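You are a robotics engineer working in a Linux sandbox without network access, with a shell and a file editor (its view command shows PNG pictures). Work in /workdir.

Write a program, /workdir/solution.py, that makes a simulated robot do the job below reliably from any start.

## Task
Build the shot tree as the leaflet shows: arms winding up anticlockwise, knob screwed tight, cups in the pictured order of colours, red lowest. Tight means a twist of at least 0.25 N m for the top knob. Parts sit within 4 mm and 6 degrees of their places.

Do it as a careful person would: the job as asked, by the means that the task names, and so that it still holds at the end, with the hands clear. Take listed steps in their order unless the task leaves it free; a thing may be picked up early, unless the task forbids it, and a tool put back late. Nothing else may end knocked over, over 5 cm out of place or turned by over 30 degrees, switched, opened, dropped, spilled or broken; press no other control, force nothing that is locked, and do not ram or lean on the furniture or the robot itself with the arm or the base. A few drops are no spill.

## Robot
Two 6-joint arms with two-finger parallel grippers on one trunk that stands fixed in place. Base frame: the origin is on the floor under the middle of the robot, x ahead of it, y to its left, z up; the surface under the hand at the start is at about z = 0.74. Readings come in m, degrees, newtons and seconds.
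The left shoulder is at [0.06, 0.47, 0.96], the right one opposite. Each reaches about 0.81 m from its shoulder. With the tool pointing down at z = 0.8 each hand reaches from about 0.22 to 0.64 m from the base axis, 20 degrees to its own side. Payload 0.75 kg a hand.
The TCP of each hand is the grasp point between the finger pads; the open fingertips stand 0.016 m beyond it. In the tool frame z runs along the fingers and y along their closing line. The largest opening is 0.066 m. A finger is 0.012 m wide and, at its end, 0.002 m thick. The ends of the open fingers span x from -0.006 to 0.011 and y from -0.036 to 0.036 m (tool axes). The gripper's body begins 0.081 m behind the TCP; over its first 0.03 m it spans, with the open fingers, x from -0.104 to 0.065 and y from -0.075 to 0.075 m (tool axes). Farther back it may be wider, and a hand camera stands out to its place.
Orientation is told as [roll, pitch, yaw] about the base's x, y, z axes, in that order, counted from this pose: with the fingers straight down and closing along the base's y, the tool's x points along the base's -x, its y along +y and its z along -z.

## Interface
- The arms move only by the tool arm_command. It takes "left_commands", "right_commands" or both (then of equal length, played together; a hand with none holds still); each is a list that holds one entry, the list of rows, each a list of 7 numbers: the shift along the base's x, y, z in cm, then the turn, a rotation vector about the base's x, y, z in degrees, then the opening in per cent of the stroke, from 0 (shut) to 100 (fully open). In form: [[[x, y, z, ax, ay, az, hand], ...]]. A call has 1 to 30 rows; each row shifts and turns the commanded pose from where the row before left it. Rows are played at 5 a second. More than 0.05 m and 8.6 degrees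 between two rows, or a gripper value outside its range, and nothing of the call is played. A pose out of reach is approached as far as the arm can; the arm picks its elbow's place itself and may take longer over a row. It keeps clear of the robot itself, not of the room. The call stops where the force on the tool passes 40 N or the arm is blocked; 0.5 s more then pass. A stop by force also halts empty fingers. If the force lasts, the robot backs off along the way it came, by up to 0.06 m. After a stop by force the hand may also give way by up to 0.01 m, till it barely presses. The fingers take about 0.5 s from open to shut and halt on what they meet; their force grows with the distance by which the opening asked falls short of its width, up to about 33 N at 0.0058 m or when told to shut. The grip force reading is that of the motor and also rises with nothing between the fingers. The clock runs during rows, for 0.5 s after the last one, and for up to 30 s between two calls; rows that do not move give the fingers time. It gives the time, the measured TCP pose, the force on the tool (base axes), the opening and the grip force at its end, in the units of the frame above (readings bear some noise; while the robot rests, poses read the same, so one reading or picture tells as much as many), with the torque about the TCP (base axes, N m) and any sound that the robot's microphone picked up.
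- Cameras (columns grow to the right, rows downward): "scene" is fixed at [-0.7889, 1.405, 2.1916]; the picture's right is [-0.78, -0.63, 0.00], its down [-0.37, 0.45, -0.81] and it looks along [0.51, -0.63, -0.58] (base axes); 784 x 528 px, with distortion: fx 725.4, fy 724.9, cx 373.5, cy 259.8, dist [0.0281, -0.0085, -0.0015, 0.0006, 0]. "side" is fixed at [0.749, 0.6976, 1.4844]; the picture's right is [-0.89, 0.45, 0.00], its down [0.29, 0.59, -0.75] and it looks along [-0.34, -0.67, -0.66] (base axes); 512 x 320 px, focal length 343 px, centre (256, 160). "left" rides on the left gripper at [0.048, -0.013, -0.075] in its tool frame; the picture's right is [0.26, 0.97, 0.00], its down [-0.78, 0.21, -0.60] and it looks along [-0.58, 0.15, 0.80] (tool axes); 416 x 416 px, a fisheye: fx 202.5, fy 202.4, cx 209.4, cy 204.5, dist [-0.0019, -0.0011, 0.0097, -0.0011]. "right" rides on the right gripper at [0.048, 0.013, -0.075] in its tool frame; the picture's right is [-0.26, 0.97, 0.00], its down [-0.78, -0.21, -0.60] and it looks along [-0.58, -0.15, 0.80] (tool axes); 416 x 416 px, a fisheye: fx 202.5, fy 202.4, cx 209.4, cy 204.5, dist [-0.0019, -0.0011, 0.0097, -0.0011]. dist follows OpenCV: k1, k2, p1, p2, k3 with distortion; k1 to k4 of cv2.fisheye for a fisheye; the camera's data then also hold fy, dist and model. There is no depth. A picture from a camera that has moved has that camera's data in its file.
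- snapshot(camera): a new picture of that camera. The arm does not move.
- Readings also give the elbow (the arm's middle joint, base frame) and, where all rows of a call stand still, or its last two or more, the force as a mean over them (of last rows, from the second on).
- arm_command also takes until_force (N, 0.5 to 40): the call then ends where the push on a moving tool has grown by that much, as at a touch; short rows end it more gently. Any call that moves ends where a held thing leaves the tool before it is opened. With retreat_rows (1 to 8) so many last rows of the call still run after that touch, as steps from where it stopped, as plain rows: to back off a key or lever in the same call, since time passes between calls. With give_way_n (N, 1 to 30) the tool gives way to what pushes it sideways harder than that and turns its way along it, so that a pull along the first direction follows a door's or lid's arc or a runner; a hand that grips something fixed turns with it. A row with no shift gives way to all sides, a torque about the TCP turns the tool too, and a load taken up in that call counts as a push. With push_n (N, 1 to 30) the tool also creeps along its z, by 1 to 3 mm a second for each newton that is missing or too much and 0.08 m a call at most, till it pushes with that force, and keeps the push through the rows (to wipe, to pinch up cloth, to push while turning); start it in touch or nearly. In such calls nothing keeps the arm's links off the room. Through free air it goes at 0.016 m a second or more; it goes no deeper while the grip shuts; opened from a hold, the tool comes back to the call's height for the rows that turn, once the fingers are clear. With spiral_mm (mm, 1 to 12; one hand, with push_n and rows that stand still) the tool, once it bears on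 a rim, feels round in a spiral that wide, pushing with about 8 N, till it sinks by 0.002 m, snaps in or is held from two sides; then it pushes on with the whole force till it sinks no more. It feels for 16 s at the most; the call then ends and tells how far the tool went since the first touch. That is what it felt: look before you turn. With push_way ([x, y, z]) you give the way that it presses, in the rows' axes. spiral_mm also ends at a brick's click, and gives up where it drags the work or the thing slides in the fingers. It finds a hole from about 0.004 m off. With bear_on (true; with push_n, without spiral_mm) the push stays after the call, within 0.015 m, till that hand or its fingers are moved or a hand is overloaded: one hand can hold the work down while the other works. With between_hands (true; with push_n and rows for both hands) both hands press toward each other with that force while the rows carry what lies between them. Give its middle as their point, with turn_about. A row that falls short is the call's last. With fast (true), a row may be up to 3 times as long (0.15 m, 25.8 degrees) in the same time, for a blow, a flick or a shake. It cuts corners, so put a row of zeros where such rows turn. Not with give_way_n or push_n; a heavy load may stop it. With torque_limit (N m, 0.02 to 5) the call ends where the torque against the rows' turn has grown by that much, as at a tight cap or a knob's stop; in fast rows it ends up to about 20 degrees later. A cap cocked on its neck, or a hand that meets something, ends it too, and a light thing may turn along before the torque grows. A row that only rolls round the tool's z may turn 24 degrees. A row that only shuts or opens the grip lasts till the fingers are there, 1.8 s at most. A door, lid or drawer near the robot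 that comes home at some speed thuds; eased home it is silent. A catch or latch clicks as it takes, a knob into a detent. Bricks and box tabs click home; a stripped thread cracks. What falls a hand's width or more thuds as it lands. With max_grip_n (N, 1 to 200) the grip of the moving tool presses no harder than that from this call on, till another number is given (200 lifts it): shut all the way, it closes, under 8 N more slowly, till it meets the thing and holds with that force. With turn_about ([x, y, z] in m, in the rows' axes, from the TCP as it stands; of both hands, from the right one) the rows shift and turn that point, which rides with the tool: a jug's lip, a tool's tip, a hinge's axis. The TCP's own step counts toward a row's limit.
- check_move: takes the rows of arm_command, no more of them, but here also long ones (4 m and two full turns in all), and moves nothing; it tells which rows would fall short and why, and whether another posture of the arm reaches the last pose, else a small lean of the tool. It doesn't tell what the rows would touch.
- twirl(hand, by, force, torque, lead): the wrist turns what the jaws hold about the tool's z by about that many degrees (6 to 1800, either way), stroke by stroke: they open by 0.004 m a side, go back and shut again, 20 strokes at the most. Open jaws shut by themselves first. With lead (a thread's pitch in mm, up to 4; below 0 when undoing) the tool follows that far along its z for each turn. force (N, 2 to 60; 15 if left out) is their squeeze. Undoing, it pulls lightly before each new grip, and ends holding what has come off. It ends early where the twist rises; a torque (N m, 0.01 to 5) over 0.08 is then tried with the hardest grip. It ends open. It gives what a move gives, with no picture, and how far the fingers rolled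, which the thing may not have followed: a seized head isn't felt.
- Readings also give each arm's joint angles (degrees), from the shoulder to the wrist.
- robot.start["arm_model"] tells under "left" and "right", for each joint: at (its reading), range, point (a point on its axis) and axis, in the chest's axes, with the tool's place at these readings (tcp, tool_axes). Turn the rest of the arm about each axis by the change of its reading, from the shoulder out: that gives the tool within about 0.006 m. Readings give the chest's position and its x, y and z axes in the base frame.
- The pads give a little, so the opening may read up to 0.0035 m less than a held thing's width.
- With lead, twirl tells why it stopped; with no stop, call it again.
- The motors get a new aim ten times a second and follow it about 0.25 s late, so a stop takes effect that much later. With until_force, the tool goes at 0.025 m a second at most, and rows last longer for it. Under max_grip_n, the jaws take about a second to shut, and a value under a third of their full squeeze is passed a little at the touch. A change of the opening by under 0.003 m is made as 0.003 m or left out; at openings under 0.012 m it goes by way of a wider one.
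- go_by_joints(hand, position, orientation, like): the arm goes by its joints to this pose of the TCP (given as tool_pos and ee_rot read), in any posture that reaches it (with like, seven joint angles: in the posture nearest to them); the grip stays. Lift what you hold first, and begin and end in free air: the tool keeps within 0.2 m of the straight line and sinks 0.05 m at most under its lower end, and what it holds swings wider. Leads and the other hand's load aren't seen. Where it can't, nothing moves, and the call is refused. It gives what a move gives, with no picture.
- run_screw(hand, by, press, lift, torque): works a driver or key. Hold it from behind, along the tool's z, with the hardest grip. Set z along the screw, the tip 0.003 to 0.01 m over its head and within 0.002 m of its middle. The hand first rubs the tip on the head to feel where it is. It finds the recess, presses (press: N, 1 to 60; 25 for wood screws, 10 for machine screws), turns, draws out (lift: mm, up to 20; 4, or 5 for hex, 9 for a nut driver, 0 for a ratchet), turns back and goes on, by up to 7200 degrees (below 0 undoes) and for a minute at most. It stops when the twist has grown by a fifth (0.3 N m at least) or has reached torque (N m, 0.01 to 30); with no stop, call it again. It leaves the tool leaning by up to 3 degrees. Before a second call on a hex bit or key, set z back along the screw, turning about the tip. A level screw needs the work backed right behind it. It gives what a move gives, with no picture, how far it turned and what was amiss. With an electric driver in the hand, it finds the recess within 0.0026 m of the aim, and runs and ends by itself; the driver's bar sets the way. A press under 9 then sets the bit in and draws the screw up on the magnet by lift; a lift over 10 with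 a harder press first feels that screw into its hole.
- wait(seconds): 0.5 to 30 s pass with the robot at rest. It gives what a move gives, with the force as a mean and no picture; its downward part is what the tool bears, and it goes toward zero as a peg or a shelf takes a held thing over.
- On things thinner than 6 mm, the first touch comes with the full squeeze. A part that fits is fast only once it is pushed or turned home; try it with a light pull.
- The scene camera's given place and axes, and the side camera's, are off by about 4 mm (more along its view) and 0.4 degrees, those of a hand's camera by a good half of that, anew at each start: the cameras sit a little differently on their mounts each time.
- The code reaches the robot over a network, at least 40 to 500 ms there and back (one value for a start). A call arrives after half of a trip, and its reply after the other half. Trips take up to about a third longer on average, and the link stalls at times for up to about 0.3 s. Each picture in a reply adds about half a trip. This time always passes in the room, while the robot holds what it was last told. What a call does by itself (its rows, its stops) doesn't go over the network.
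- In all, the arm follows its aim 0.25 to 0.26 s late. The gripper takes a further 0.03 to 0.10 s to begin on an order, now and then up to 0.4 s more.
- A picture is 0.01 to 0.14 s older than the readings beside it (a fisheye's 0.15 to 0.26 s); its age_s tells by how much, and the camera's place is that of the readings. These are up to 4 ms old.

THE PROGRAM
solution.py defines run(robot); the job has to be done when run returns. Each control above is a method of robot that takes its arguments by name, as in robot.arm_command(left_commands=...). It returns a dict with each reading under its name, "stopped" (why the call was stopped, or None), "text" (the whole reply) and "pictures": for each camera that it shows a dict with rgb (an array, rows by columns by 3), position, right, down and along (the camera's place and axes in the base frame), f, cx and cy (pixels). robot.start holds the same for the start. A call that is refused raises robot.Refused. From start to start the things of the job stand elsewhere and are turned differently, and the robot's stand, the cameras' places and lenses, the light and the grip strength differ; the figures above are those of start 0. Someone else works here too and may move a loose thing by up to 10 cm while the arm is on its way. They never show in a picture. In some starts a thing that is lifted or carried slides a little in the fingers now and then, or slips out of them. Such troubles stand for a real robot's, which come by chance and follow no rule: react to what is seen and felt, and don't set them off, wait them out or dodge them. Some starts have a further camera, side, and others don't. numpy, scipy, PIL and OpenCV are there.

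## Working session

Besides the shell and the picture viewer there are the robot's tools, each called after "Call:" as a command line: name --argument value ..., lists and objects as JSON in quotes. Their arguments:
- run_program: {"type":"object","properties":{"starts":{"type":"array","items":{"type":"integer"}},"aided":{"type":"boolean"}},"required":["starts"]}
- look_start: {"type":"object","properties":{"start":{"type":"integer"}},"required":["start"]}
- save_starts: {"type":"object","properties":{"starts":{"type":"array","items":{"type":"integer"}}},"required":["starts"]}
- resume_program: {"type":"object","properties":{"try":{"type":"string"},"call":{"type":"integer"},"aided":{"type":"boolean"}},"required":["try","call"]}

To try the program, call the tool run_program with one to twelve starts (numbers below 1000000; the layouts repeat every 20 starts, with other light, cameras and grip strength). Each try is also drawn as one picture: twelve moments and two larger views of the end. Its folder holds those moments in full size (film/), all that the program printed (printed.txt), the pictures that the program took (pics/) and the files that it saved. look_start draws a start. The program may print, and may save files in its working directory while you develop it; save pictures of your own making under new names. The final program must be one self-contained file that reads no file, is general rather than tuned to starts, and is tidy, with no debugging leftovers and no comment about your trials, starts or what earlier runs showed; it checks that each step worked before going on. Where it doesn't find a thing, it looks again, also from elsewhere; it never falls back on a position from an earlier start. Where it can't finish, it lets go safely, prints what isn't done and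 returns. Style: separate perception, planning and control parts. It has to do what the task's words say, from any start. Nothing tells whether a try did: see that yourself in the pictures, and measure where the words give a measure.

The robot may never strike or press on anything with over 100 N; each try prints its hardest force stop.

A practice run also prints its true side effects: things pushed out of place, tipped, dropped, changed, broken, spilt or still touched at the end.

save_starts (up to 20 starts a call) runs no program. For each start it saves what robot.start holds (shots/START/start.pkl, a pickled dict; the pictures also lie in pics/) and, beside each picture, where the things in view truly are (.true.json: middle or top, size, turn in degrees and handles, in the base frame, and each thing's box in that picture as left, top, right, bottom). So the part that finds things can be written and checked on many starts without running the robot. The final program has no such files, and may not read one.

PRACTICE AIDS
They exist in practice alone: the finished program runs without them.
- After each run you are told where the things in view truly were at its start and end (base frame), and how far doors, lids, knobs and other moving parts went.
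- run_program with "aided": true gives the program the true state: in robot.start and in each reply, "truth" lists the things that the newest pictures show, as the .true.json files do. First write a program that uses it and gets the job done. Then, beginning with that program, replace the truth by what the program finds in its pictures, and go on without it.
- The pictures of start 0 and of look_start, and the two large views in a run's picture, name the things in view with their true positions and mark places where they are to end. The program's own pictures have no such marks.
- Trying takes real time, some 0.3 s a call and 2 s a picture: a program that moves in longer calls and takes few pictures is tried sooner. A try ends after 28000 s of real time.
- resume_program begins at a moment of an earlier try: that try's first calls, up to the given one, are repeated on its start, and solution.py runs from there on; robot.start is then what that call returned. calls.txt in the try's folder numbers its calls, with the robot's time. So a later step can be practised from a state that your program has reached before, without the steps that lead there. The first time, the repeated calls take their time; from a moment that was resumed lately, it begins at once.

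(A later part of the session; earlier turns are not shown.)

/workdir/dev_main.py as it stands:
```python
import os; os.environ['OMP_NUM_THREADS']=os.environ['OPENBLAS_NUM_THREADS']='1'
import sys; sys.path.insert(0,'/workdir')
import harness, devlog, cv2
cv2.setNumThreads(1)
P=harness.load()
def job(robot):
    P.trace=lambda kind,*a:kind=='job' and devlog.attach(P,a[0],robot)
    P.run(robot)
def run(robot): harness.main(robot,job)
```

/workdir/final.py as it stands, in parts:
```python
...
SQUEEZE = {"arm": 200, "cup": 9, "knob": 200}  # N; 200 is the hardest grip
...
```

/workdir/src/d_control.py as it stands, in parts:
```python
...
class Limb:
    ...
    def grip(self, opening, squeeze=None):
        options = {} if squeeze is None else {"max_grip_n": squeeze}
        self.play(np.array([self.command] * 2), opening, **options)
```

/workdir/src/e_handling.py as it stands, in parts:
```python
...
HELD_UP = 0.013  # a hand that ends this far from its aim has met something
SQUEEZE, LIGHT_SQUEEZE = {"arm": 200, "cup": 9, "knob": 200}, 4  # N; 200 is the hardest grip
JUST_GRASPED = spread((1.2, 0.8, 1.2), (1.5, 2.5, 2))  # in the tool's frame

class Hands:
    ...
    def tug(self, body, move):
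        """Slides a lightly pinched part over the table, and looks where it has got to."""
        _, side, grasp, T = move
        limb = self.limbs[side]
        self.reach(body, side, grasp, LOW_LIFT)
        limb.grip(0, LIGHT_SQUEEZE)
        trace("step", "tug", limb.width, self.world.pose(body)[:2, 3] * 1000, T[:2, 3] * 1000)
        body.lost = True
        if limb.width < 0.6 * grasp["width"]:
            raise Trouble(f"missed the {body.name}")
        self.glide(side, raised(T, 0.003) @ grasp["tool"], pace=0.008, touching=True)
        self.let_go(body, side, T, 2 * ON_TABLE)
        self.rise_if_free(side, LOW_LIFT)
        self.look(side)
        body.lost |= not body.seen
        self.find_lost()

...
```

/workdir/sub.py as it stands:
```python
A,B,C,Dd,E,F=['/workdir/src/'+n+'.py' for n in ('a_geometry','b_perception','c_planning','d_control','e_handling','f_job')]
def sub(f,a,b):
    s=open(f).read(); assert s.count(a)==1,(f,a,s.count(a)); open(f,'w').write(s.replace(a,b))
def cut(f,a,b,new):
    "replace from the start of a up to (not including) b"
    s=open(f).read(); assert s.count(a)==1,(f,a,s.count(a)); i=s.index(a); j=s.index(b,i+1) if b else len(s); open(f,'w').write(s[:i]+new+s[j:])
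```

Call:
run_program --starts '[1211,1217]'

```text
start 1211: the program ran to its end; ended at 455 s after 173 calls; force stops 0; side effects: none; picture: runs/048_start1211/film.png
truly, at the start (base frame, m): tree arm middle [0.323, 0.012, 0.75], turned -91.0 degrees; red shot cup middle [0.652, -0.467, 0.768], turned 75.0 degrees; tree arm middle [0.328, -0.334, 0.75], turned -93.0 degrees; orange shot cup middle [0.386, 0.232, 0.768], turned 69.0 degrees; tree arm middle [0.362, -0.158, 0.75], turned 58.0 degrees; yellow shot cup middle [0.467, -0.527, 0.768], turned -163.0 degrees; tree arm middle [0.426, -0.328, 0.75], turned -92.0 degrees; green shot cup middle [0.528, 0.093, 0.768], turned 138.0 degrees; tree arm middle [0.671, -0.087, 0.75], turned -79.0 degrees; teal shot cup middle [0.583, -0.513, 0.768], turned 176.0 degrees; tree arm middle [0.527, -0.302, 0.75], turned 85.0 degrees; blue shot cup middle [0.393, 0.158, 0.768], turned -153.0 degrees; tree arm middle [0.655, 0.239, 0.75], turned -27.0 degrees; purple shot cup middle [0.375, -0.457, 0.768], turned 104.0 degrees; tree arm middle [0.62, -0.339, 0.75], turned -96.0 degrees; pink shot cup middle [0.479, 0.286, 0.768], turned 1.0 degrees
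truly, at the end (base frame, m): tree arm middle [0.37, 0.011, 0.75], turned -89.0 degrees; red shot cup middle [0.652, -0.467, 0.768], turned 75.0 degrees; tree arm middle [0.328, -0.334, 0.75], turned -93.0 degrees; orange shot cup middle [0.386, 0.232, 0.768], turned 69.0 degrees; tree arm middle [0.387, -0.142, 0.75], turned 87.0 degrees; yellow shot cup middle [0.467, -0.527, 0.768], turned -163.0 degrees; tree arm middle [0.458, -0.345, 0.75], turned -79.0 degrees; green shot cup middle [0.578, 0.093, 0.768], turned 140.0 degrees; tree arm middle [0.68, -0.075, 0.75], turned -69.0 degrees; teal shot cup middle [0.583, -0.513, 0.768], turned 176.0 degrees; tree arm middle [0.575, -0.303, 0.75], turned 85.0 degrees; blue shot cup middle [0.393, 0.158, 0.768], turned -153.0 degrees; tree arm middle [0.717, 0.253, 0.75], turned -20.0 degrees; purple shot cup middle [0.375, -0.457, 0.768], turned 104.0 degrees; tree arm middle [0.662, -0.337, 0.75], turned -110.0 degrees; pink shot cup middle [0.479, 0.286, 0.768], turned 1.0 degrees
Setback: missed the arm
Setback: missed the arm
Setback: the right arm was stopped: stopped in row 6 (right hand): the held thing left the tool; the commanded pose is now the measured one
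The shot tree is built.
calls 174 real 336 cpu 60

start 1217: the program ran to its end; ended at 416 s after 166 calls; force stops 0; side effects: none; picture: runs/048_start1217/film.png
truly, at the start (base frame, m): tree arm middle [0.305, 0.285, 0.75], turned -85.0 degrees; red shot cup middle [0.539, -0.325, 0.768], turned 71.0 degrees; tree arm middle [0.292, -0.219, 0.75], turned -84.0 degrees; orange shot cup middle [0.393, 0.364, 0.768], turned -179.0 degrees; tree arm middle [0.659, 0.075, 0.75], turned 20.0 degrees; yellow shot cup middle [0.287, -0.343, 0.768], turned 159.0 degrees; tree arm middle [0.421, -0.254, 0.75], turned -63.0 degrees; green shot cup middle [0.529, 0.42, 0.768], turned 132.0 degrees; tree arm middle [0.668, 0.251, 0.75], turned 91.0 degrees; teal shot cup middle [0.561, -0.413, 0.768], turned 106.0 degrees; tree arm middle [0.313, -0.033, 0.75], turned 60.0 degrees; blue shot cup middle [0.407, 0.163, 0.768], turned 104.0 degrees; tree arm middle [0.508, 0.222, 0.75], turned 112.0 degrees; purple shot cup middle [0.411, -0.388, 0.768], turned -138.0 degrees; tree arm middle [0.63, -0.162, 0.75], turned -101.0 degrees; pink shot cup middle [0.645, 0.398, 0.768], turned -107.0 degrees
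truly, at the end (base frame, m): tree arm middle [0.305, 0.285, 0.75], turned -85.0 degrees; red shot cup middle [0.539, -0.325, 0.768], turned 71.0 degrees; tree arm middle [0.34, -0.2, 0.75], turned -84.0 degrees; orange shot cup middle [0.393, 0.364, 0.768], turned -179.0 degrees; tree arm middle [0.615, 0.108, 0.75], turned 20.0 degrees; yellow shot cup middle [0.287, -0.343, 0.768], turned 159.0 degrees; tree arm middle [0.473, -0.254, 0.75], turned -66.0 degrees; green shot cup middle [0.529, 0.42, 0.768], turned 132.0 degrees; tree arm middle [0.621, 0.27, 0.75], turned 89.0 degrees; teal shot cup middle [0.561, -0.413, 0.768], turned 106.0 degrees; tree arm middle [0.301, -0.032, 0.75], turned 51.0 degrees; blue shot cup middle [0.407, 0.163, 0.768], turned 104.0 degrees; tree arm middle [0.503, 0.208, 0.75], turned 123.0 degrees; purple shot cup middle [0.411, -0.388, 0.768], turned -138.0 degrees; tree arm middle [0.59, -0.182, 0.75], turned -106.0 degrees; pink shot cup middle [0.697, 0.398, 0.768], turned -107.0 degrees
Setback: missed the arm
Setback: missed the arm
The shot tree is built.
calls 167 real 315 cpu 60
```

```bash
cd /workdir; cp final.py solution.py; for s in 1211 1217; do grep "TUG \| tug \|reach\|TROUBLE" runs/048_start$s/out.txt | grep -v ===== | grep -B3 TROUBLE | cut -c1-110; echo; done; ls runs/048_start1211/ov | tr '\n' ' ' | cut -c1-200
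```

```text
TUG dish arm 0.725
c53 reach arm right tilt 50 below az 120 dish cost 6.4
c59 tug 0.0 [667.29 -40.48] [632.01 -75.77]
c59 TROUBLE missed the arm
--
TUG dish arm 0.434
c112 reach arm right tilt 50 below az 30 dish cost 5.7
c117 tug 0.0117 [ 340.3  -205.45] [ 304.93 -169.96]
c117 TROUBLE missed the arm
--
TUG dish arm 0.398
c146 reach arm right tilt 50 below az 0 dish cost 5.4
c152 tug 0.0437 [ 434.   -280.17] [ 483.97 -280.11]
c153 TROUBLE the right arm was stopped: stopped in row 6 (right hand): the held thing left the tool; the comma

TUG dish arm 0.519
c84 reach arm left tilt 50 below az 120 dish cost 5.5
c89 tug 0.0002 [533.6  174.26] [483.42 174.33]
c89 TROUBLE missed the arm
TUG ring arm 0.507
c96 reach arm right tilt 50 below az 105 cost 5.4
c103 tug 0.0 [293.1  -76.61] [307.13 -76.6 ]
c103 TROUBLE missed the arm

0040.jpg 0043.jpg 0046.jpg 0048.jpg 0053.jpg 0056.jpg 0058.jpg 0063.jpg 0066.jpg 0069.jpg 0071.jpg 0073.jpg 0078.jpg 0081.jpg 0083.jpg 0085.jpg 0090.jpg 0094.jpg 0096.jpg 0101.jpg 0105.jpg 0107.jpg 01
```

```bash
cd /workdir; cat > ed14.py <<'EOF'
from sub import *
sub(E,'''SQUEEZE, LIGHT_SQUEEZE = {"arm": 200, "cup": 9, "knob": 200}, 4  # N; 200 is the hardest grip
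''','''SQUEEZE = {"arm": 200, "cup": 9, "knob": 200, "tug": 9, "straighten": 4}  # N; 200 is the hardest grip
''')
sub(E,'limb.grip(0, LIGHT_SQUEEZE)','limb.grip(0, SQUEEZE["tug"])')
sub(F,'grip(0, LIGHT_SQUEEZE)','grip(0, SQUEEZE["straighten"])')
EOF
PYTHONPATH=. python3 ed14.py; (timeout 500 python3 fake.py "range(20,30)" > f0.txt 2>&1 &); timeout 500 python3 fake.py "range(30,40)" > f1.txt 2>&1; sleep 10; cat f0.txt f1.txt | cut -c1-60; grep -c "FAILED\|!!" f0.txt f1.txt; python3 build.py | tail -3; cp -r src old/src_049; cp dev_main.py solution.py
```

```text
20 [ 0.47 -0.  ] 138 calls 413 cpu 20 armR0.5 armL0.7 armL0.
21 [ 0.46 -0.01] 179 calls 407 cpu 21 armR0.5 armR0.5 armL0.
22 [ 0.41 -0.01] 180 calls 391 cpu 25 armR3.4 > armL0.5 armR
23 [ 0.4  -0.01] 133 calls 373 cpu 17 armR0.5 armR0.5 armR0.
24 [ 0.41 -0.06] 90 calls 399 cpu 21 armR0.0 > armL0.5 armR0
25 [ 0.46 -0.05] -179 calls 415 cpu 23 armR0.5 armR0.6 armR0
26 [ 0.47 -0.01] 91 calls 416 cpu 19 armL0.5 armR0.5 armL0.8
27 [ 0.46 -0.11] 137 calls 424 cpu 23 armR0.3 > armR0.5 armR
28 [ 0.47 -0.  ] 88 calls 404 cpu 22 armL0.5 armR0.5 armL0.6
29 [ 0.41 -0.06] 91 calls 419 cpu 23 purR0.0 > armR0.8 > arm
30 [ 0.46 -0.01] 91 calls 405 cpu 22 armR2.7 > armL0.5 armL0
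31 [ 0.52 -0.1 ] 136 calls 416 cpu 21 armR2.4 > armR0.5 armR
32 [ 0.47 -0.12] 135 calls 429 cpu 20 armR0.5 armR0.5 armR0.
33 [ 0.48 -0.01] 89 calls 436 cpu 23 armR0.7 > armR0.7 armL0
34 [ 0.46 -0.02] 179 calls 397 cpu 22 purR0.0 > armR0.5 armL
35 [ 0.46 -0.01] -180 calls 384 cpu 23 armR0.5 armR0.5 armR0
36 [ 0.47 -0.12] 135 calls 434 cpu 22 armR0.3 > armR0.5 armR
37 [ 0.46 -0.05] 180 calls 389 cpu 20 armR0.5 armR0.5 armR1.
38 [ 0.52 -0.12] 135 calls 419 cpu 21 armR0.5 armR0.5 armR0.
39 [ 0.46 -0.06] 90 calls 391 cpu 19 armR0.5 armR0.5 armR0.5
f0.txt:0
f1.txt:0
undefined tilt top
undefined on_top top
lines 2327 long: []
```

Call:
run_program --starts '[1300,1301,1302,1303,1304,1305,1306,1307,1308,1309,1311,1317]'

```text
start 1300: the program ran to its end; ended at 1727 s after 747 calls; force stops 0; side effects: none; picture: runs/049_start1300/film.png
truly, at the start (base frame, m): tree arm middle [0.305, 0.145, 0.75], turned 78.0 degrees; red shot cup middle [0.278, -0.439, 0.768], turned -15.0 degrees; tree arm middle [0.301, -0.27, 0.75], turned -52.0 degrees; orange shot cup middle [0.51, 0.302, 0.768], turned 92.0 degrees; tree arm middle [0.416, 0.19, 0.75], turned -120.0 degrees; yellow shot cup middle [0.608, -0.299, 0.768], turned 170.0 degrees; tree arm middle [0.409, -0.276, 0.75], turned -96.0 degrees; green shot cup middle [0.347, 0.368, 0.768], turned -111.0 degrees; tree arm middle [0.621, 0.023, 0.75], turned -72.0 degrees; teal shot cup middle [0.376, -0.423, 0.768], turned 168.0 degrees; tree arm middle [0.528, -0.207, 0.75], turned 90.0 degrees; blue shot cup middle [0.651, 0.315, 0.768], turned 21.0 degrees; tree arm middle [0.586, 0.186, 0.75], turned 117.0 degrees; purple shot cup middle [0.466, -0.401, 0.768], turned 168.0 degrees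; tree arm middle [0.603, -0.139, 0.75], turned 86.0 degrees; pink shot cup middle [0.437, 0.42, 0.768], turned 134.0 degrees
truly, at the end (base frame, m): tree arm middle [0.517, -0.011, 0.91], turned -2.0 degrees; red shot cup middle [0.467, 0.089, 0.806], turned -118.0 degrees; tree arm middle [0.429, -0.045, 0.847], turned -136.0 degrees; orange shot cup middle [0.396, 0.059, 0.827], turned -69.0 degrees; tree arm middle [0.465, 0.042, 0.784], turned 90.0 degrees; yellow shot cup middle [0.369, -0.008, 0.848], turned 171.0 degrees; tree arm middle [0.414, -0.009, 0.826], turned 179.0 degrees; green shot cup middle [0.396, -0.078, 0.869], turned 158.0 degrees; tree arm middle [0.465, -0.061, 0.868], turned -91.0 degrees; teal shot cup middle [0.466, -0.108, 0.89], turned 93.0 degrees; tree arm middle [0.429, 0.027, 0.805], turned 135.0 degrees; blue shot cup middle [0.534, -0.08, 0.911], turned 34.0 degrees; tree arm middle [0.503, 0.026, 0.931], turned 44.0 degrees; purple shot cup middle [0.564, -0.013, 0.932], turned 166.0 degrees; tree arm middle [0.501, -0.047, 0.889], turned -47.0 degrees; pink shot cup middle [0.536, 0.058, 0.953], turned 42.0 degrees
Setback: the orange cup is not where it was
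The shot tree is built.
calls 748 real 2987 cpu 141

start 1301: the program ran to its end; ended at 1912 s after 912 calls; force stops 0; side effects: none; picture: runs/049_start1301/film.png
truly, at the start (base frame, m): tree arm middle [0.439, 0.368, 0.75], turned 107.0 degrees; red shot cup middle [0.437, -0.508, 0.768], turned -125.0 degrees; tree arm middle [0.415, -0.279, 0.75], turned 10.0 degrees; orange shot cup middle [0.632, 0.076, 0.768], turned -79.0 degrees; tree arm middle [0.48, 0.16, 0.75], turned -78.0 degrees; yellow shot cup middle [0.61, -0.382, 0.768], turned -159.0 degrees; tree arm middle [0.45, -0.169, 0.75], turned 162.0 degrees; green shot cup middle [0.372, 0.216, 0.768], turned -75.0 degrees; tree arm middle [0.633, -0.046, 0.75], turned -84.0 degrees; teal shot cup middle [0.347, -0.384, 0.768], turned -156.0 degrees; tree arm middle [0.537, -0.405, 0.75], turned -85.0 degrees; blue shot cup middle [0.322, 0.413, 0.768], turned -159.0 degrees; tree arm middle [0.3, 0.001, 0.75], turned -129.0 degrees; purple shot cup middle [0.292, -0.265, 0.768], turned -11.0 degrees; tree arm middle [0.608, -0.21, 0.75], turned -45.0 degrees; pink shot cup middle [0.631, 0.267, 0.768], turned -102.0 degrees
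truly, at the end (base frame, m): tree arm middle [0.516, -0.011, 0.868], turned -2.0 degrees; red shot cup middle [0.367, -0.009, 0.806], turned 101.0 degrees; tree arm middle [0.466, 0.041, 0.91], turned 88.0 degrees; orange shot cup middle [0.395, -0.077, 0.827], turned -50.0 degrees; tree arm middle [0.464, -0.062, 0.826], turned -91.0 degrees; yellow shot cup middle [0.463, -0.108, 0.848], turned -144.0 degrees; tree arm middle [0.413, -0.01, 0.784], turned 180.0 degrees; green shot cup middle [0.534, -0.08, 0.869], turned 149.0 degrees; tree arm middle [0.429, 0.027, 0.931], turned 133.0 degrees; teal shot cup middle [0.564, -0.013, 0.89], turned -158.0 degrees; tree arm middle [0.5, -0.047, 0.847], turned -46.0 degrees; blue shot cup middle [0.536, 0.057, 0.911], turned 93.0 degrees; tree arm middle [0.502, 0.025, 0.889], turned 43.0 degrees; purple shot cup middle [0.467, 0.088, 0.932], turned -138.0 degrees; tree arm middle [0.428, -0.046, 0.805], turned -136.0 degrees; pink shot cup middle [0.398, 0.061, 0.953], turned 136.0 degrees
Setback: the arm is not where it was
Setback: the purple cup does not go into its dish
The shot tree is built.
calls 913 real 3296 cpu 168

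start 1302: the simulator could not run this start; take another

start 1303: the program ran to its end; ended at 1541 s after 706 calls; force stops 0; side effects: none; picture: runs/049_start1303/film.png
truly, at the start (base frame, m): tree arm middle [0.531, 0.466, 0.75], turned -10.0 degrees; red shot cup middle [0.326, -0.337, 0.768], turned 44.0 degrees; tree arm middle [0.301, -0.169, 0.75], turned 100.0 degrees; orange shot cup middle [0.353, 0.327, 0.768], turned -166.0 degrees; tree arm middle [0.497, 0.187, 0.75], turned 180.0 degrees; yellow shot cup middle [0.64, -0.305, 0.768], turned 135.0 degrees; tree arm middle [0.392, -0.221, 0.75], turned -90.0 degrees; green shot cup middle [0.514, 0.273, 0.768], turned -33.0 degrees; tree arm middle [0.624, 0.049, 0.75], turned 98.0 degrees; teal shot cup middle [0.562, -0.33, 0.768], turned 158.0 degrees; tree arm middle [0.502, -0.203, 0.75], turned -79.0 degrees; blue shot cup middle [0.715, 0.393, 0.768], turned 38.0 degrees; tree arm middle [0.68, 0.196, 0.75], turned 35.0 degrees; purple shot cup middle [0.459, -0.498, 0.768], turned -66.0 degrees; tree arm middle [0.607, -0.173, 0.75], turned 99.0 degrees; pink shot cup middle [0.311, 0.435, 0.768], turned -18.0 degrees
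truly, at the end (base frame, m): tree arm middle [0.501, -0.048, 0.889], turned -47.0 degrees; red shot cup middle [0.467, 0.087, 0.806], turned -45.0 degrees; tree arm middle [0.414, -0.01, 0.826], turned 180.0 degrees; orange shot cup middle [0.397, 0.058, 0.827], turned 31.0 degrees; tree arm middle [0.465, -0.062, 0.868], turned -91.0 degrees; yellow shot cup middle [0.368, -0.01, 0.848], turned 135.0 degrees; tree arm middle [0.466, 0.041, 0.784], turned 90.0 degrees; green shot cup middle [0.395, -0.08, 0.869], turned -107.0 degrees; tree arm middle [0.517, -0.012, 0.91], turned -2.0 degrees; teal shot cup middle [0.466, -0.108, 0.89], turned 158.0 degrees; tree arm middle [0.429, -0.047, 0.847], turned -136.0 degrees; blue shot cup middle [0.534, -0.082, 0.911], turned 38.0 degrees; tree arm middle [0.503, 0.025, 0.931], turned 43.0 degrees; purple shot cup middle [0.564, -0.013, 0.932], turned 143.0 degrees; tree arm middle [0.43, 0.026, 0.805], turned 135.0 degrees; pink shot cup middle [0.538, 0.057, 0.953], turned -139.0 degrees
Setback: the arm is not where it was
The shot tree is built.
calls 707 real 2769 cpu 145

start 1304: the simulator could not run this start; take another

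start 1305: the program ran to its end; ended at 1763 s after 764 calls; force stops 0; side effects: none; picture: runs/049_start1305/film.png
truly, at the start (base frame, m): tree arm middle [0.307, -0.034, 0.75], turned -117.0 degrees; red shot cup middle [0.313, -0.499, 0.768], turned 66.0 degrees; tree arm middle [0.465, -0.276, 0.75], turned -68.0 degrees; orange shot cup middle [0.289, 0.235, 0.768], turned -87.0 degrees; tree arm middle [0.516, 0.229, 0.75], turned -7.0 degrees; yellow shot cup middle [0.507, -0.422, 0.768], turned -35.0 degrees; tree arm middle [0.356, -0.301, 0.75], turned -79.0 degrees; green shot cup middle [0.531, 0.118, 0.768], turned -58.0 degrees; tree arm middle [0.664, 0.17, 0.75], turned -103.0 degrees; teal shot cup middle [0.498, -0.516, 0.768], turned -97.0 degrees; tree arm middle [0.623, -0.003, 0.75], turned 82.0 degrees; blue shot cup middle [0.474, 0.306, 0.768], turned 16.0 degrees; tree arm middle [0.541, 0.439, 0.75], turned -164.0 degrees; purple shot cup middle [0.396, -0.505, 0.768], turned -132.0 degrees; tree arm middle [0.568, -0.279, 0.75], turned -91.0 degrees; pink shot cup middle [0.299, 0.092, 0.768], turned 165.0 degrees
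truly, at the end (base frame, m): tree arm middle [0.501, -0.096, 0.847], turned -45.0 degrees; red shot cup middle [0.368, -0.058, 0.806], turned 154.0 degrees; tree arm middle [0.414, -0.059, 0.784], turned 179.0 degrees; orange shot cup middle [0.396, -0.13, 0.827], turned 151.0 degrees; tree arm middle [0.517, -0.06, 0.868], turned -1.0 degrees; yellow shot cup middle [0.465, -0.157, 0.848], turned -80.0 degrees; tree arm middle [0.465, -0.111, 0.826], turned -90.0 degrees; green shot cup middle [0.535, -0.128, 0.869], turned 120.0 degrees; tree arm middle [0.467, -0.008, 0.91], turned 88.0 degrees; teal shot cup middle [0.564, -0.062, 0.89], turned 141.0 degrees; tree arm middle [0.43, -0.022, 0.931], turned 133.0 degrees; blue shot cup middle [0.537, 0.007, 0.911], turned -61.0 degrees; tree arm middle [0.503, -0.024, 0.889], turned 43.0 degrees; purple shot cup middle [0.468, 0.039, 0.932], turned 76.0 degrees; tree arm middle [0.429, -0.096, 0.805], turned -136.0 degrees; pink shot cup middle [0.399, 0.012, 0.953], turned 177.0 degrees
The shot tree is built.
calls 765 real 2960 cpu 141

start 1306: the program ran to its end; ended at 1804 s after 763 calls; force stops 0; side effects: none; picture: runs/049_start1306/film.png
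truly, at the start (base frame, m): tree arm middle [0.365, 0.28, 0.75], turned -179.0 degrees; red shot cup middle [0.617, -0.356, 0.768], turned 123.0 degrees; tree arm middle [0.312, -0.252, 0.75], turned -67.0 degrees; orange shot cup middle [0.392, 0.383, 0.768], turned -112.0 degrees; tree arm middle [0.297, 0.035, 0.75], turned -132.0 degrees; yellow shot cup middle [0.491, -0.407, 0.768], turned 173.0 degrees; tree arm middle [0.414, -0.261, 0.75], turned 96.0 degrees; green shot cup middle [0.318, 0.388, 0.768], turned 67.0 degrees; tree arm middle [0.499, 0.168, 0.75], turned 78.0 degrees; teal shot cup middle [0.508, -0.215, 0.768], turned 9.0 degrees; tree arm middle [0.529, -0.285, 0.75], turned 0.0 degrees; blue shot cup middle [0.32, 0.169, 0.768], turned -136.0 degrees; tree arm middle [0.61, 0.14, 0.75], turned 76.0 degrees; purple shot cup middle [0.331, -0.383, 0.768], turned 116.0 degrees; tree arm middle [0.643, -0.106, 0.75], turned -111.0 degrees; pink shot cup middle [0.523, 0.373, 0.768], turned -130.0 degrees
truly, at the end (base frame, m): tree arm middle [0.501, -0.047, 0.847], turned -46.0 degrees; red shot cup middle [0.368, -0.008, 0.806], turned 76.0 degrees; tree arm middle [0.428, -0.045, 0.805], turned -137.0 degrees; orange shot cup middle [0.394, -0.078, 0.827], turned 112.0 degrees; tree arm middle [0.467, 0.041, 0.91], turned 87.0 degrees; yellow shot cup middle [0.462, -0.108, 0.848], turned 121.0 degrees; tree arm middle [0.463, -0.061, 0.826], turned -92.0 degrees; green shot cup middle [0.533, -0.081, 0.869], turned 50.0 degrees; tree arm middle [0.414, -0.009, 0.784], turned 179.0 degrees; teal shot cup middle [0.564, -0.014, 0.89], turned 6.0 degrees; tree arm middle [0.517, -0.011, 0.868], turned -2.0 degrees; blue shot cup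 middle [0.538, 0.056, 0.911], turned 160.0 degrees; tree arm middle [0.503, 0.025, 0.889], turned 43.0 degrees; purple shot cup middle [0.471, 0.088, 0.932], turned 52.0 degrees; tree arm middle [0.431, 0.028, 0.931], turned 132.0 degrees; pink shot cup middle [0.399, 0.063, 0.953], turned 81.0 degrees
Setback: the arm slipped out of the right hand
Setback: the arm is not where it was
The shot tree is built.
calls 764 real 3045 cpu 152

start 1307: the simulator could not run this start; take another

start 1308: the program ran to its end; ended at 1507 s after 670 calls; force stops 0; side effects: none; picture: runs/049_start1308/film.png
truly, at the start (base frame, m): tree arm middle [0.495, 0.404, 0.75], turned 98.0 degrees; red shot cup middle [0.561, -0.229, 0.768], turned 177.0 degrees; tree arm middle [0.332, -0.419, 0.75], turned 3.0 degrees; orange shot cup middle [0.328, 0.339, 0.768], turned -80.0 degrees; tree arm middle [0.636, 0.416, 0.75], turned 103.0 degrees; yellow shot cup middle [0.327, -0.282, 0.768], turned 56.0 degrees; tree arm middle [0.512, -0.129, 0.75], turned 1.0 degrees; green shot cup middle [0.409, 0.264, 0.768], turned 58.0 degrees; tree arm middle [0.485, 0.192, 0.75], turned 87.0 degrees; teal shot cup middle [0.639, -0.299, 0.768], turned -25.0 degrees; tree arm middle [0.452, -0.213, 0.75], turned -22.0 degrees; blue shot cup middle [0.613, 0.242, 0.768], turned -132.0 degrees; tree arm middle [0.623, 0.101, 0.75], turned -65.0 degrees; purple shot cup middle [0.502, -0.372, 0.768], turned -4.0 degrees; tree arm middle [0.64, -0.18, 0.75], turned 78.0 degrees; pink shot cup middle [0.383, 0.125, 0.768], turned 174.0 degrees
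truly, at the end (base frame, m): tree arm middle [0.517, -0.011, 0.868], turned -1.0 degrees; red shot cup middle [0.369, -0.009, 0.806], turned -102.0 degrees; tree arm middle [0.501, -0.047, 0.847], turned -46.0 degrees; orange shot cup middle [0.397, -0.081, 0.827], turned -154.0 degrees; tree arm middle [0.502, 0.026, 0.889], turned 44.0 degrees; yellow shot cup middle [0.466, -0.108, 0.848], turned -36.0 degrees; tree arm middle [0.465, -0.062, 0.826], turned -90.0 degrees; green shot cup middle [0.534, -0.079, 0.869], turned 73.0 degrees; tree arm middle [0.414, -0.01, 0.784], turned 180.0 degrees; teal shot cup middle [0.564, -0.011, 0.89], turned -9.0 degrees; tree arm middle [0.429, -0.047, 0.805], turned -135.0 degrees; blue shot cup middle [0.536, 0.058, 0.911], turned 137.0 degrees; tree arm middle [0.466, 0.041, 0.91], turned 89.0 degrees; purple shot cup middle [0.467, 0.089, 0.932], turned -19.0 degrees; tree arm middle [0.429, 0.026, 0.931], turned 134.0 degrees; pink shot cup middle [0.397, 0.058, 0.953], turned -52.0 degrees
Setback: the red cup is not where it was
The shot tree is built.
calls 671 real 2591 cpu 134

start 1309: the program ran to its end; ended at 1698 s after 802 calls; force stops 0; side effects: none; picture: runs/049_start1309/film.png
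truly, at the start (base frame, m): tree arm middle [0.26, -0.119, 0.75], turned -114.0 degrees; red shot cup middle [0.392, -0.548, 0.768], turned -44.0 degrees; tree arm middle [0.272, -0.334, 0.75], turned -96.0 degrees; orange shot cup middle [0.501, 0.292, 0.768], turned -30.0 degrees; tree arm middle [0.316, 0.112, 0.75], turned 145.0 degrees; yellow shot cup middle [0.604, -0.429, 0.768], turned 47.0 degrees; tree arm middle [0.356, -0.231, 0.75], turned -93.0 degrees; green shot cup middle [0.311, 0.246, 0.768], turned -142.0 degrees; tree arm middle [0.428, 0.382, 0.75], turned -168.0 degrees; teal shot cup middle [0.499, -0.419, 0.768], turned -177.0 degrees; tree arm middle [0.547, -0.211, 0.75], turned 103.0 degrees; blue shot cup middle [0.555, 0.182, 0.768], turned 88.0 degrees; tree arm middle [0.662, 0.109, 0.75], turned -106.0 degrees; purple shot cup middle [0.43, -0.198, 0.768], turned -81.0 degrees; tree arm middle [0.612, -0.036, 0.75], turned -169.0 degrees; pink shot cup middle [0.296, 0.385, 0.768], turned -91.0 degrees
truly, at the end (base frame, m): tree arm middle [0.379, -0.023, 0.805], turned 134.0 degrees; red shot cup middle [0.417, 0.038, 0.806], turned 104.0 degrees; tree arm middle [0.378, -0.096, 0.847], turned -136.0 degrees; orange shot cup middle [0.347, 0.01, 0.827], turned -173.0 degrees; tree arm middle [0.467, -0.062, 0.91], turned -3.0 degrees; yellow shot cup middle [0.318, -0.058, 0.848], turned -45.0 degrees; tree arm middle [0.416, -0.009, 0.784], turned 89.0 degrees; green shot cup middle [0.346, -0.129, 0.869], turned 158.0 degrees; tree arm middle [0.45, -0.098, 0.889], turned -48.0 degrees; teal shot cup middle [0.413, -0.158, 0.89], turned 122.0 degrees; tree arm middle [0.364, -0.059, 0.826], turned 179.0 degrees;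 blue shot cup middle [0.481, -0.132, 0.911], turned 85.0 degrees; tree arm middle [0.453, -0.025, 0.931], turned 42.0 degrees; purple shot cup middle [0.514, -0.065, 0.932], turned -130.0 degrees; tree arm middle [0.414, -0.111, 0.868], turned -92.0 degrees; pink shot cup middle [0.489, 0.005, 0.953], turned 129.0 degrees
Setback: the orange cup is not where it was
The shot tree is built.
calls 803 real 3054 cpu 142

start 1311: the simulator could not run this start; take another

start 1317: the program ran to its end; ended at 1505 s after 717 calls; force stops 0; side effects: none; picture: runs/049_start1317/film.png
truly, at the start (base frame, m): tree arm middle [0.305, 0.285, 0.75], turned -85.0 degrees; red shot cup middle [0.539, -0.325, 0.768], turned 71.0 degrees; tree arm middle [0.292, -0.219, 0.75], turned -84.0 degrees; orange shot cup middle [0.393, 0.364, 0.768], turned -179.0 degrees; tree arm middle [0.659, 0.075, 0.75], turned 20.0 degrees; yellow shot cup middle [0.287, -0.343, 0.768], turned 159.0 degrees; tree arm middle [0.421, -0.254, 0.75], turned -63.0 degrees; green shot cup middle [0.529, 0.42, 0.768], turned 132.0 degrees; tree arm middle [0.668, 0.251, 0.75], turned 91.0 degrees; teal shot cup middle [0.561, -0.413, 0.768], turned 106.0 degrees; tree arm middle [0.313, -0.033, 0.75], turned 60.0 degrees; blue shot cup middle [0.407, 0.163, 0.768], turned 104.0 degrees; tree arm middle [0.508, 0.222, 0.75], turned 112.0 degrees; purple shot cup middle [0.411, -0.388, 0.768], turned -138.0 degrees; tree arm middle [0.63, -0.162, 0.75], turned -101.0 degrees; pink shot cup middle [0.645, 0.398, 0.768], turned -107.0 degrees
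truly, at the end (base frame, m): tree arm middle [0.465, -0.061, 0.868], turned -91.0 degrees; red shot cup middle [0.468, 0.09, 0.806], turned 162.0 degrees; tree arm middle [0.429, -0.045, 0.847], turned -136.0 degrees; orange shot cup middle [0.397, 0.06, 0.827], turned 15.0 degrees; tree arm middle [0.517, -0.011, 0.91], turned -2.0 degrees; yellow shot cup middle [0.368, -0.009, 0.848], turned 70.0 degrees; tree arm middle [0.414, -0.009, 0.826], turned 179.0 degrees; green shot cup middle [0.396, -0.078, 0.869], turned 41.0 degrees; tree arm middle [0.503, 0.026, 0.931], turned 43.0 degrees; teal shot cup middle [0.465, -0.106, 0.89], turned 60.0 degrees; tree arm middle [0.467, 0.042, 0.784], turned 89.0 degrees; blue shot cup middle [0.533, -0.08, 0.911], turned -124.0 degrees; tree arm middle [0.43, 0.028, 0.805], turned 134.0 degrees; purple shot cup middle [0.564, -0.012, 0.932], turned -140.0 degrees; tree arm middle [0.501, -0.047, 0.889], turned -47.0 degrees; pink shot cup middle [0.538, 0.057, 0.953], turned 177.0 degrees
The shot tree is built.
calls 718 real 2706 cpu 133
```

```bash
cd /workdir && python3 build.py 2>&1 | tail -5; cp final.py solution.py; wc -l solution.py; diff -rq src old/src_049; cat runs/049_start1301/out.txt | tail -120
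```

```text
undefined azimuth top
undefined roll top
undefined tilt top
undefined on_top top
lines 2327 long: []
2327 solution.py
   path c819 r at [470.63  88.46 205.08] err [0.47 0.61 2.09] [ 0.27 -0.49 -0.04] F [2.  5.9 2.6] T [-0.07  0.02 -0.02] w 38.4
   look c820 arm:0.39/0.48/8 pur*:0.37/0.80/2 n 5
c820 cup in? [ 0.5  -0.47  6.43] 2.3591
   path c821 r at [470.05  90.14 212.9 ] err [-0.36  0.46 -1.16] [-0.02 -0.01  0.05] F [ 1.3  3.8 -0.2] T [-0.01 -0.04  0.02] w 38.4
   look c822 pur*:0.69/0.69/6 n 7
   align [2.15 1.72 0.09]
   path c823 r at [472.47  89.83 218.66] err [ 0.51 -0.1   4.3 ] [0.02 0.   0.18] F [-2.3 -5.3 -1.3] T [ 0.03 -0.07  0.05] w 38.4
   look c824 pur*:0.61/0.81/9 n 7
   align [0.5  3.87 0.19]
   path c825 r at [472.64  89.01 212.45] err [ 0.5  -0.85 -2.38] [ 0.04  0.09 -0.3 ] F [-1.9 -4.  -0.8] T [ 0.05 -0.05  0.09] w 38.4
   look c826 pur*:0.61/0.74/3 n 7
   align [0.93 2.79 0.37]
   path c827 r at [472.26  90.45 216.24] err [-0.04  0.65  1.14] [ 0.04 -0.31 -0.19] F [0.9 3.8 0.3] T [-0.02  0.07 -0.03] w 38.4
   look c828 pur*:0.59/0.77/0 n 7
   align [0.09 0.52 0.31]
   path c829 r at [474.08  91.63 210.96] err [ 1.78  1.87 11.73] [ 0.61 -0.45  0.09] F [-2.3 -6.2  0.3] T [0.04 0.05 0.05] w 38.2
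   look c830 pur*:0.59/0.80/1 n 7
c830 cup in? [ 3.08 -1.83 12.45] 2.577
   path c831 r at [473.54  93.12 212.7 ] err [ 0.73  2.83 -1.35] [-0.18  0.07  0.21] F [-0.7 -0.4 -1.3] T [ 0.05 -0.04  0.05] w 38.2
   look c832 pur*:0.64/0.75/2 n 7
   align [2.9  1.17 0.4 ]
   path c833 r at [473.58  91.3  212.25] err [ 0.34  1.03 -1.8 ] [ 0.01 -0.02  0.03] F [2.8 6.1 0.7] T [-0.06  0.04 -0.09] w 38.2
   look c834 pur*:0.61/0.74/1 n 7
   align [0.88 1.95 0.16]
   path c835 r at [472.94  89.44 200.24] err [-0.51 -0.72  2.14] [-0.05 -0.12  0.14] F [-0.5 -2.3  0.8] T [ 0.06 -0.06  0.05] w 37.2
   look c836 pur*:0.34/0.83/1 n 5
c836 cup in? [0.14 0.2  6.24] 1.4588
   path c837 r at [472.58  88.25 231.13] err [-0.38 -1.25 -4.27] [-0.45 -0.07  0.03] F [ 2.5  2.7 -1.6] T [ 0.03 -0.04  0.04] w 37.2
c837 TROUBLE the purple cup does not go into its dish
Setback: the purple cup does not go into its dish
   path c838 r at [471.53  88.41 273.35] err [-1.05  0.16  2.22] [0.24 0.01 0.  ] F [-1.5 -1.9 -1.3] T [-0.02 -0.04 -0.01] w 37.2
   look c839 pur*:0.53/0.67/9 n 8
c839 put down purple cup right [ 0.31 -0.06  0.  ]
   look c840 pur*:0.54/0.64/1 n 8
   travel c842 r [ 0.02  0.01 -0.3  -0.17 -0.13  0.46]
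   look c843 tre:0.22/0.78/4 pur*:0.54/0.68/2 n 7
   path c844 r at [314.45 -69.48  40.52] err [-0.04  0.04  2.86] [ 0.21  0.01 -0.23] F [0.2 0.  0.6] T [-0.1  -0.01  0.  ] w 37.2
   look c845 tre:0.45/0.82/2 pur*:0.54/0.55/1 n 3
   path c846 r at [313.74 -67.93  35.94] err [-0.72  1.66  3.32] [ 0.46 -0.14  0.27] F [0.2 0.9 1.4] T [-0.1   0.   -0.04] w 37.2
   path c848 r at [312.56 -69.19  91.69] err [-1.18 -0.76  0.96] [-0.08 -0.05  0.33] F [-0.7  0.   0.2] T [-0.09 -0.01 -0.06] w 54.0
   look c849 tre:0.21/0.77/4 n 8 LOST purple cup
c849 search purple cup
   travel c851 r [ 0.18  0.22 -0.48 -0.18  0.55  0.33]
   look c852  n 5 LOST purple cup
   travel c853 r [ 0.06 -0.05  0.15 -0.32 -0.15  0.44]
   look c854  n 2 LOST purple cup
   again c854 purple cup | 1.04 q 0.76 c(317 -48 29) tilt 2 up(-0.0 -0.0) yaw -2 | 1.02 q 0.75 c(317 -47 30) tilt 1 up(-0.0 0.0) yaw -15 | 1.00 q 0.72 c(317 -48 29) tilt 0 up(-0.0 -0.0) yaw 12
   travel c855 r [-0.08  0.07  0.25  0.    0.26 -0.03]
   look c856  n 5
   travel c857 r [ 0.19 -0.02 -0.27 -0.39  0.35  0.32]
   look c858  n 4
   travel c860 r [-0.01  0.07 -0.38 -0.03  0.33 -0.21]
   look c861  n 4
   again c861 purple cup | 1.02 q 0.76 c(317 -47 29) tilt 0 up(-0.0 -0.0) yaw 0 | 1.02 q 0.76 c(317 -47 29) tilt 0 up(0.0 -0.0) yaw 0 | 1.01 q 0.75 c(317 -47 29) tilt 0 up(0.0 -0.0) yaw 0
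c861 ===== purple cup in its dish
c861 reach purple cup left tilt 20 below az 0 cost 0.0
   travel c863 r [ 0.02 -0.09  0.09  0.06  0.1   0.22]
   travel c864 l [-0.06  0.4  -0.48 -0.02  0.13  0.1 ]
   look c865  n 14
   path c866 l at [318.92 -46.32  49.75] err [ 1.36  1.25 -0.89] [0.34 0.14 0.17] F [ 1.5 -2.1  0.2] T [ 0.09 -0.01  0.01] w 58.4
   look c867  n 10
   align [1.64 0.74 0.39]
   path c868 l at [315.74 -47.64  47.76] err [-1.82 -0.03 -2.9 ] [ 0.13 -0.09 -0.29] F [ 2.4 -6.8 -1.1] T [0.13 0.02 0.04] w 58.4
   look c869  n 10
   align [1.89 3.47 0.33]
   path c870 l at [318.35 -46.21  49.22] err [ 0.78  1.37 -1.46] [-0.09  0.03  0.14] F [ 3.  -5.7 -0.7] T [0.1  0.05 0.04] w 58.4
   look c871  n 10
   align [1.47 1.13 0.19]
   grip 0.0416 0.043
   path c873 l at [318.92 -46.44 103.23] err [ 0.44 -0.   -1.32] [0.22 0.21 0.17] F [-0.6  0.7 -1.5] T [ 0.02 -0.03 -0.03] w 41.6
   look c874 arm:0.49/0.58/0 pur*:0.64/0.88/2 n 12
   travel c876 l [-0.05  1.06 -2.43 -0.19  1.57 -0.7 ]
   look c877 tre:0.29/1.00/0 pur*:0.64/0.88/1 n 8
   path c878 l at [474.29  86.82 227.98] err [ 0.25 -0.96 -0.36] [0.08 0.18 0.09] F [ 5.9 -4.1  1.1] T [ 0.12  0.07 -0.01] w 41.6
   look c879 tre:0.35/1.00/0 pur*:0.64/0.92/1 n 8
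   align [0.94 0.44 0.17]
   path c880 l at [473.6   88.21 214.09] err [-0.46  0.52  1.75] [-0.06 -0.12 -0.1 ] F [ 3.2 -2.1  1. ] T [ 0.09  0.03 -0.03] w 41.6
   look c881 tre:0.35/1.00/0 pur*:0.41/0.75/0 n 8
c881 cup in? [1.05 0.52 1.13] 0.1575
   path c883 l at [472.34  88.73 248.53] err [-1.34  0.61 -0.52] [ 0.03  0.35 -0.07] F [1.1 0.  0.1] T [ 0.07 -0.07  0.04] w 58.6
   look c884 tre:0.33/1.00/0 n 10
c884 cup set [1.47 0.21 0.46] 1.2185
   path c885 l at [472.52  89.24 297.64] err [0.03 0.33 9.04] [-0.38 -0.51  0.32] F [ 1.4 -0.6  1.4] T [ 0.06  0.08 -0.05] w 58.6
c885 ===== pink cup in its dish
c885 reach pink cup left tilt 20 below az 0 cost 0.0
   travel c886 l [-0.07 -0.23  0.62 -0.04 -0.57  0.12]
   look c887  n 1
   path c888 l at [636.32 270.5   46.28] err [-0.88  1.82 -4.17] [ 0.08  0.17 -0.02] F [-3.6  1.  -0.8] T [-0.08 -0.12  0.01] w 58.6
   look c889  n 1
   align [2.09 4.4  0.11]
   path c890 l at [635.14 268.78  47.87] err [-2.08  0.1  -2.58] [ 0.01  0.37 -0.19] F [-0.5 -0.3 -0.9] T [-0.02  0.02  0.01] w 58.6
   look c891  n 1
   align [2.3  2.57 0.36]
   path c892 l at [637.3  268.37  51.83] err [ 0.08 -0.31  1.38] [-0.19  0.07  0.19] F [-5.   1.7 -1. ] T [-0.06 -0.09  0.02] w 58.6
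   look c893  n 1
   align [0.61 1.59 0.27]
   grip 0.0416 0.043
   path c895 l at [638.53 267.7  106.19] err [ 0.92 -0.54 -0.85] [ 0.25  0.04 -0.06] F [-0.6  0.4 -1.2] T [-0.04  0.02 -0.02] w 41.6
   look c896 pin*:0.66/0.97/2 n 1
   travel c897 l [ 0.18  0.81 -1.79 -0.28  1.03 -0.27]
   look c898 arm:0.22/0.59/0 pin*:0.66/0.97/2 n 13
   path c899 l at [403.69  61.09 250.44] err [ 0.27 -0.01 -2.44] [ 0.11  0.02 -0.22] F [-1.9  0.8 -0.3] T [-0.06 -0.1   0.02] w 41.6
   look c900 arm:0.20/0.38/0 pin*:0.66/1.00/1 n 12
   align [0.14 2.52 0.34]
   path c901 l at [403.39  61.03 250.36] err [-0.02 -0.06 -2.48] [0.22 0.37 0.04] F [ 2.6 -1.2 -0.6] T [ 0.03  0.07 -0.02] w 41.6
   look c902 arm:0.20/0.50/1 arm:0.24/0.52/0 pin*:0.66/1.00/1 n 12
   align [0.18 2.3  0.43]
   path c903 l at [403.12  61.86 238.45] err [-0.25  0.8   1.63] [-0.26 -0.22 -0.04] F [-0.8  0.2 -0.9] T [-0.07 -0.14  0.06] w 41.6
   look c904 arm:0.15/0.54/0 arm:0.24/0.50/0 tre:0.16/1.00/1 pin*:0.43/0.96/0 n 14
c904 cup in? [ 0.53 -0.99  0.92] 0.5246
   path c906 l at [403.17  62.66 275.98] err [-0.32  0.64  2.13] [ 0.07 -0.09 -0.08] F [-4.6  3.3 -3.1] T [-0.07 -0.13  0.06] w 58.8
   look c907 arm:0.24/0.50/0 n 14
c907 cup set [ 0.07 -1.19  0.08] 0.9474
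   travel c908 l [-0.14 -0.31  0.39  0.35 -0.26 -0.28]
   look c909 tre:0.27/1.00/0 n 15
   travel c910 l [ 0.13  0.22 -0.88 -0.11  0.46 -0.22]
   look c911 arm:0.17/0.57/0 tre:0.23/1.00/0 n 14
c911 final [ 0.95  0.7   0.59  0.27  0.04 -0.6  -0.4  -0.33] [0.36 1.15 0.53 1.34 1.11 0.72 1.39 1.17]
   travel c912 l [ 0.05  0.29 -0.37 -0.09 -0.01 -0.05]
The shot tree is built.
```

```bash
cd /workdir && grep -n "===== purple cup" runs/049_start1301/out.txt; awk '/===== purple cup/{c++} c==1' runs/049_start1301/out.txt | head -40
```

```text
985:c789 ===== purple cup in its dish
1079:c861 ===== purple cup in its dish
c789 ===== purple cup in its dish
c789 reach purple cup right tilt 50 below az 105 cost 1.1
   travel c790 l [ 0.4   0.09  0.06 -0.32 -0.15  0.09]
   travel c791 r [-0.01 -0.04 -0.2  -0.43  0.27  0.42]
   look c792 tre:0.35/1.00/0 n 2
   path c793 r at [ 300.86 -269.09   49.47] err [0.48 0.7  0.54] [0.14 0.13 0.  ] F [ 0.2  0.4 -1. ] T [0.03 0.04 0.  ] w 58.2
   look c794  n 3
   align [0.51 0.03 0.42]
   grip 0.0424 0.043
   path c796 r at [ 300.2  -269.35  103.06] err [-0.16  0.01 -0.86] [-0.   -0.31 -0.24] F [ 0.1 -0.7 -1.4] T [-0.06 -0.03 -0.03] w 42.4
   look c797 tre:0.39/0.96/1 pur*:0.71/0.94/3 n 2
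   travel c799 r [ 0.12  0.56 -1.03  0.24  0.52 -0.39]
   look c800 pur*:0.72/0.97/4 n 9
   path c801 r at [468.53  85.56 225.94] err [ 0.08 -0.93 -1.06] [-0.24  0.18  0.02] F [-1.5 -2.7 -1.3] T [ 0.04 -0.01  0.07] w 42.4
   look c802 pur*:0.72/0.91/1 n 8
   align [0.95 0.05 0.68]
   path c803 r at [467.89  86.47 212.62] err [-0.29  0.04  1.74] [ 0.37 -0.39  0.14] F [1.7 5.5 2.6] T [-0.07 -0.04 -0.07] w 41.8
   look c804 pur*:0.45/0.86/4 n 7
c804 cup in? [-1.09  2.41  2.8 ] 1.3652
   path c805 r at [468.74  88.17 224.22] err [-1.76 -0.41 -0.6 ] [-0.04  0.22  0.17] F [-2.2 -3.8 -1. ] T [ 0.05 -0.02  0.07] w 41.8
   look c806 pur*:0.69/0.92/8 n 7
   align [0.76 0.07 1.  ]
   path c807 r at [469.57  87.5  210.78] err [-0.31 -0.25  2.41] [ 0.35 -0.04  0.01] F [-2.2 -2.7 -0.1] T [ 0.05 -0.05  0.05] w 40.0
   look c808 pur*:0.53/0.63/3 n 7
c808 cup in? [ 0.61 -2.18  7.35] 1.8595
   path c809 r at [467.29  87.6  219.46] err [ 1.05 -0.17  1.14] [ 0.03  0.08 -0.1 ] F [-0.1 -0.7 -0.6] T [-0.06 -0.02 -0.03] w 40.0
   look c810 pur*:0.80/0.48/2 n 7
   align [1.05 0.72 0.55]
   path c811 r at [465.92  88.02 214.75] err [-0.32  0.05 -3.69] [ 0.02 -0.14  0.09] F [ 1.   3.7 -1.4] T [-0.07 -0.01 -0.04] w 39.8
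   look c812 pur*:0.79/0.63/6 n 7
   align [1.05 3.66 0.67]
   path c813 r at [466.92  86.84 217.13] err [-0.08 -1.24 -1.42] [-0.23  0.12 -0.06] F [ 2.1  4.3 -0.2] T [-0.04  0.02 -0.05] w 39.8
   look c814 pur*:0.80/0.71/0 n 7
   align [2.3  1.85 1.55]
   path c815 r at [469.94  86.01 220.29] err [ 0.63 -0.95  1.47] [ 0.12 -0.02 -0.19] F [-2.1 -3.9 -1.8] T [ 0.06 -0.03  0.05] w 39.8
   look c816 pur*:0.62/0.71/3 n 7
   align [1.47 1.74 0.36]
   path c817 r at [469.17  86.67 220.28] err [-0.4  -0.62  1.41] [0.16 0.16 0.1 ] F [-0.2  0.4 -1. ] T [ 0.06 -0.04  0.07] w 39.8
   look c818 pur*:0.63/0.78/8 n 7
   align [1.38 1.15 0.63]
```

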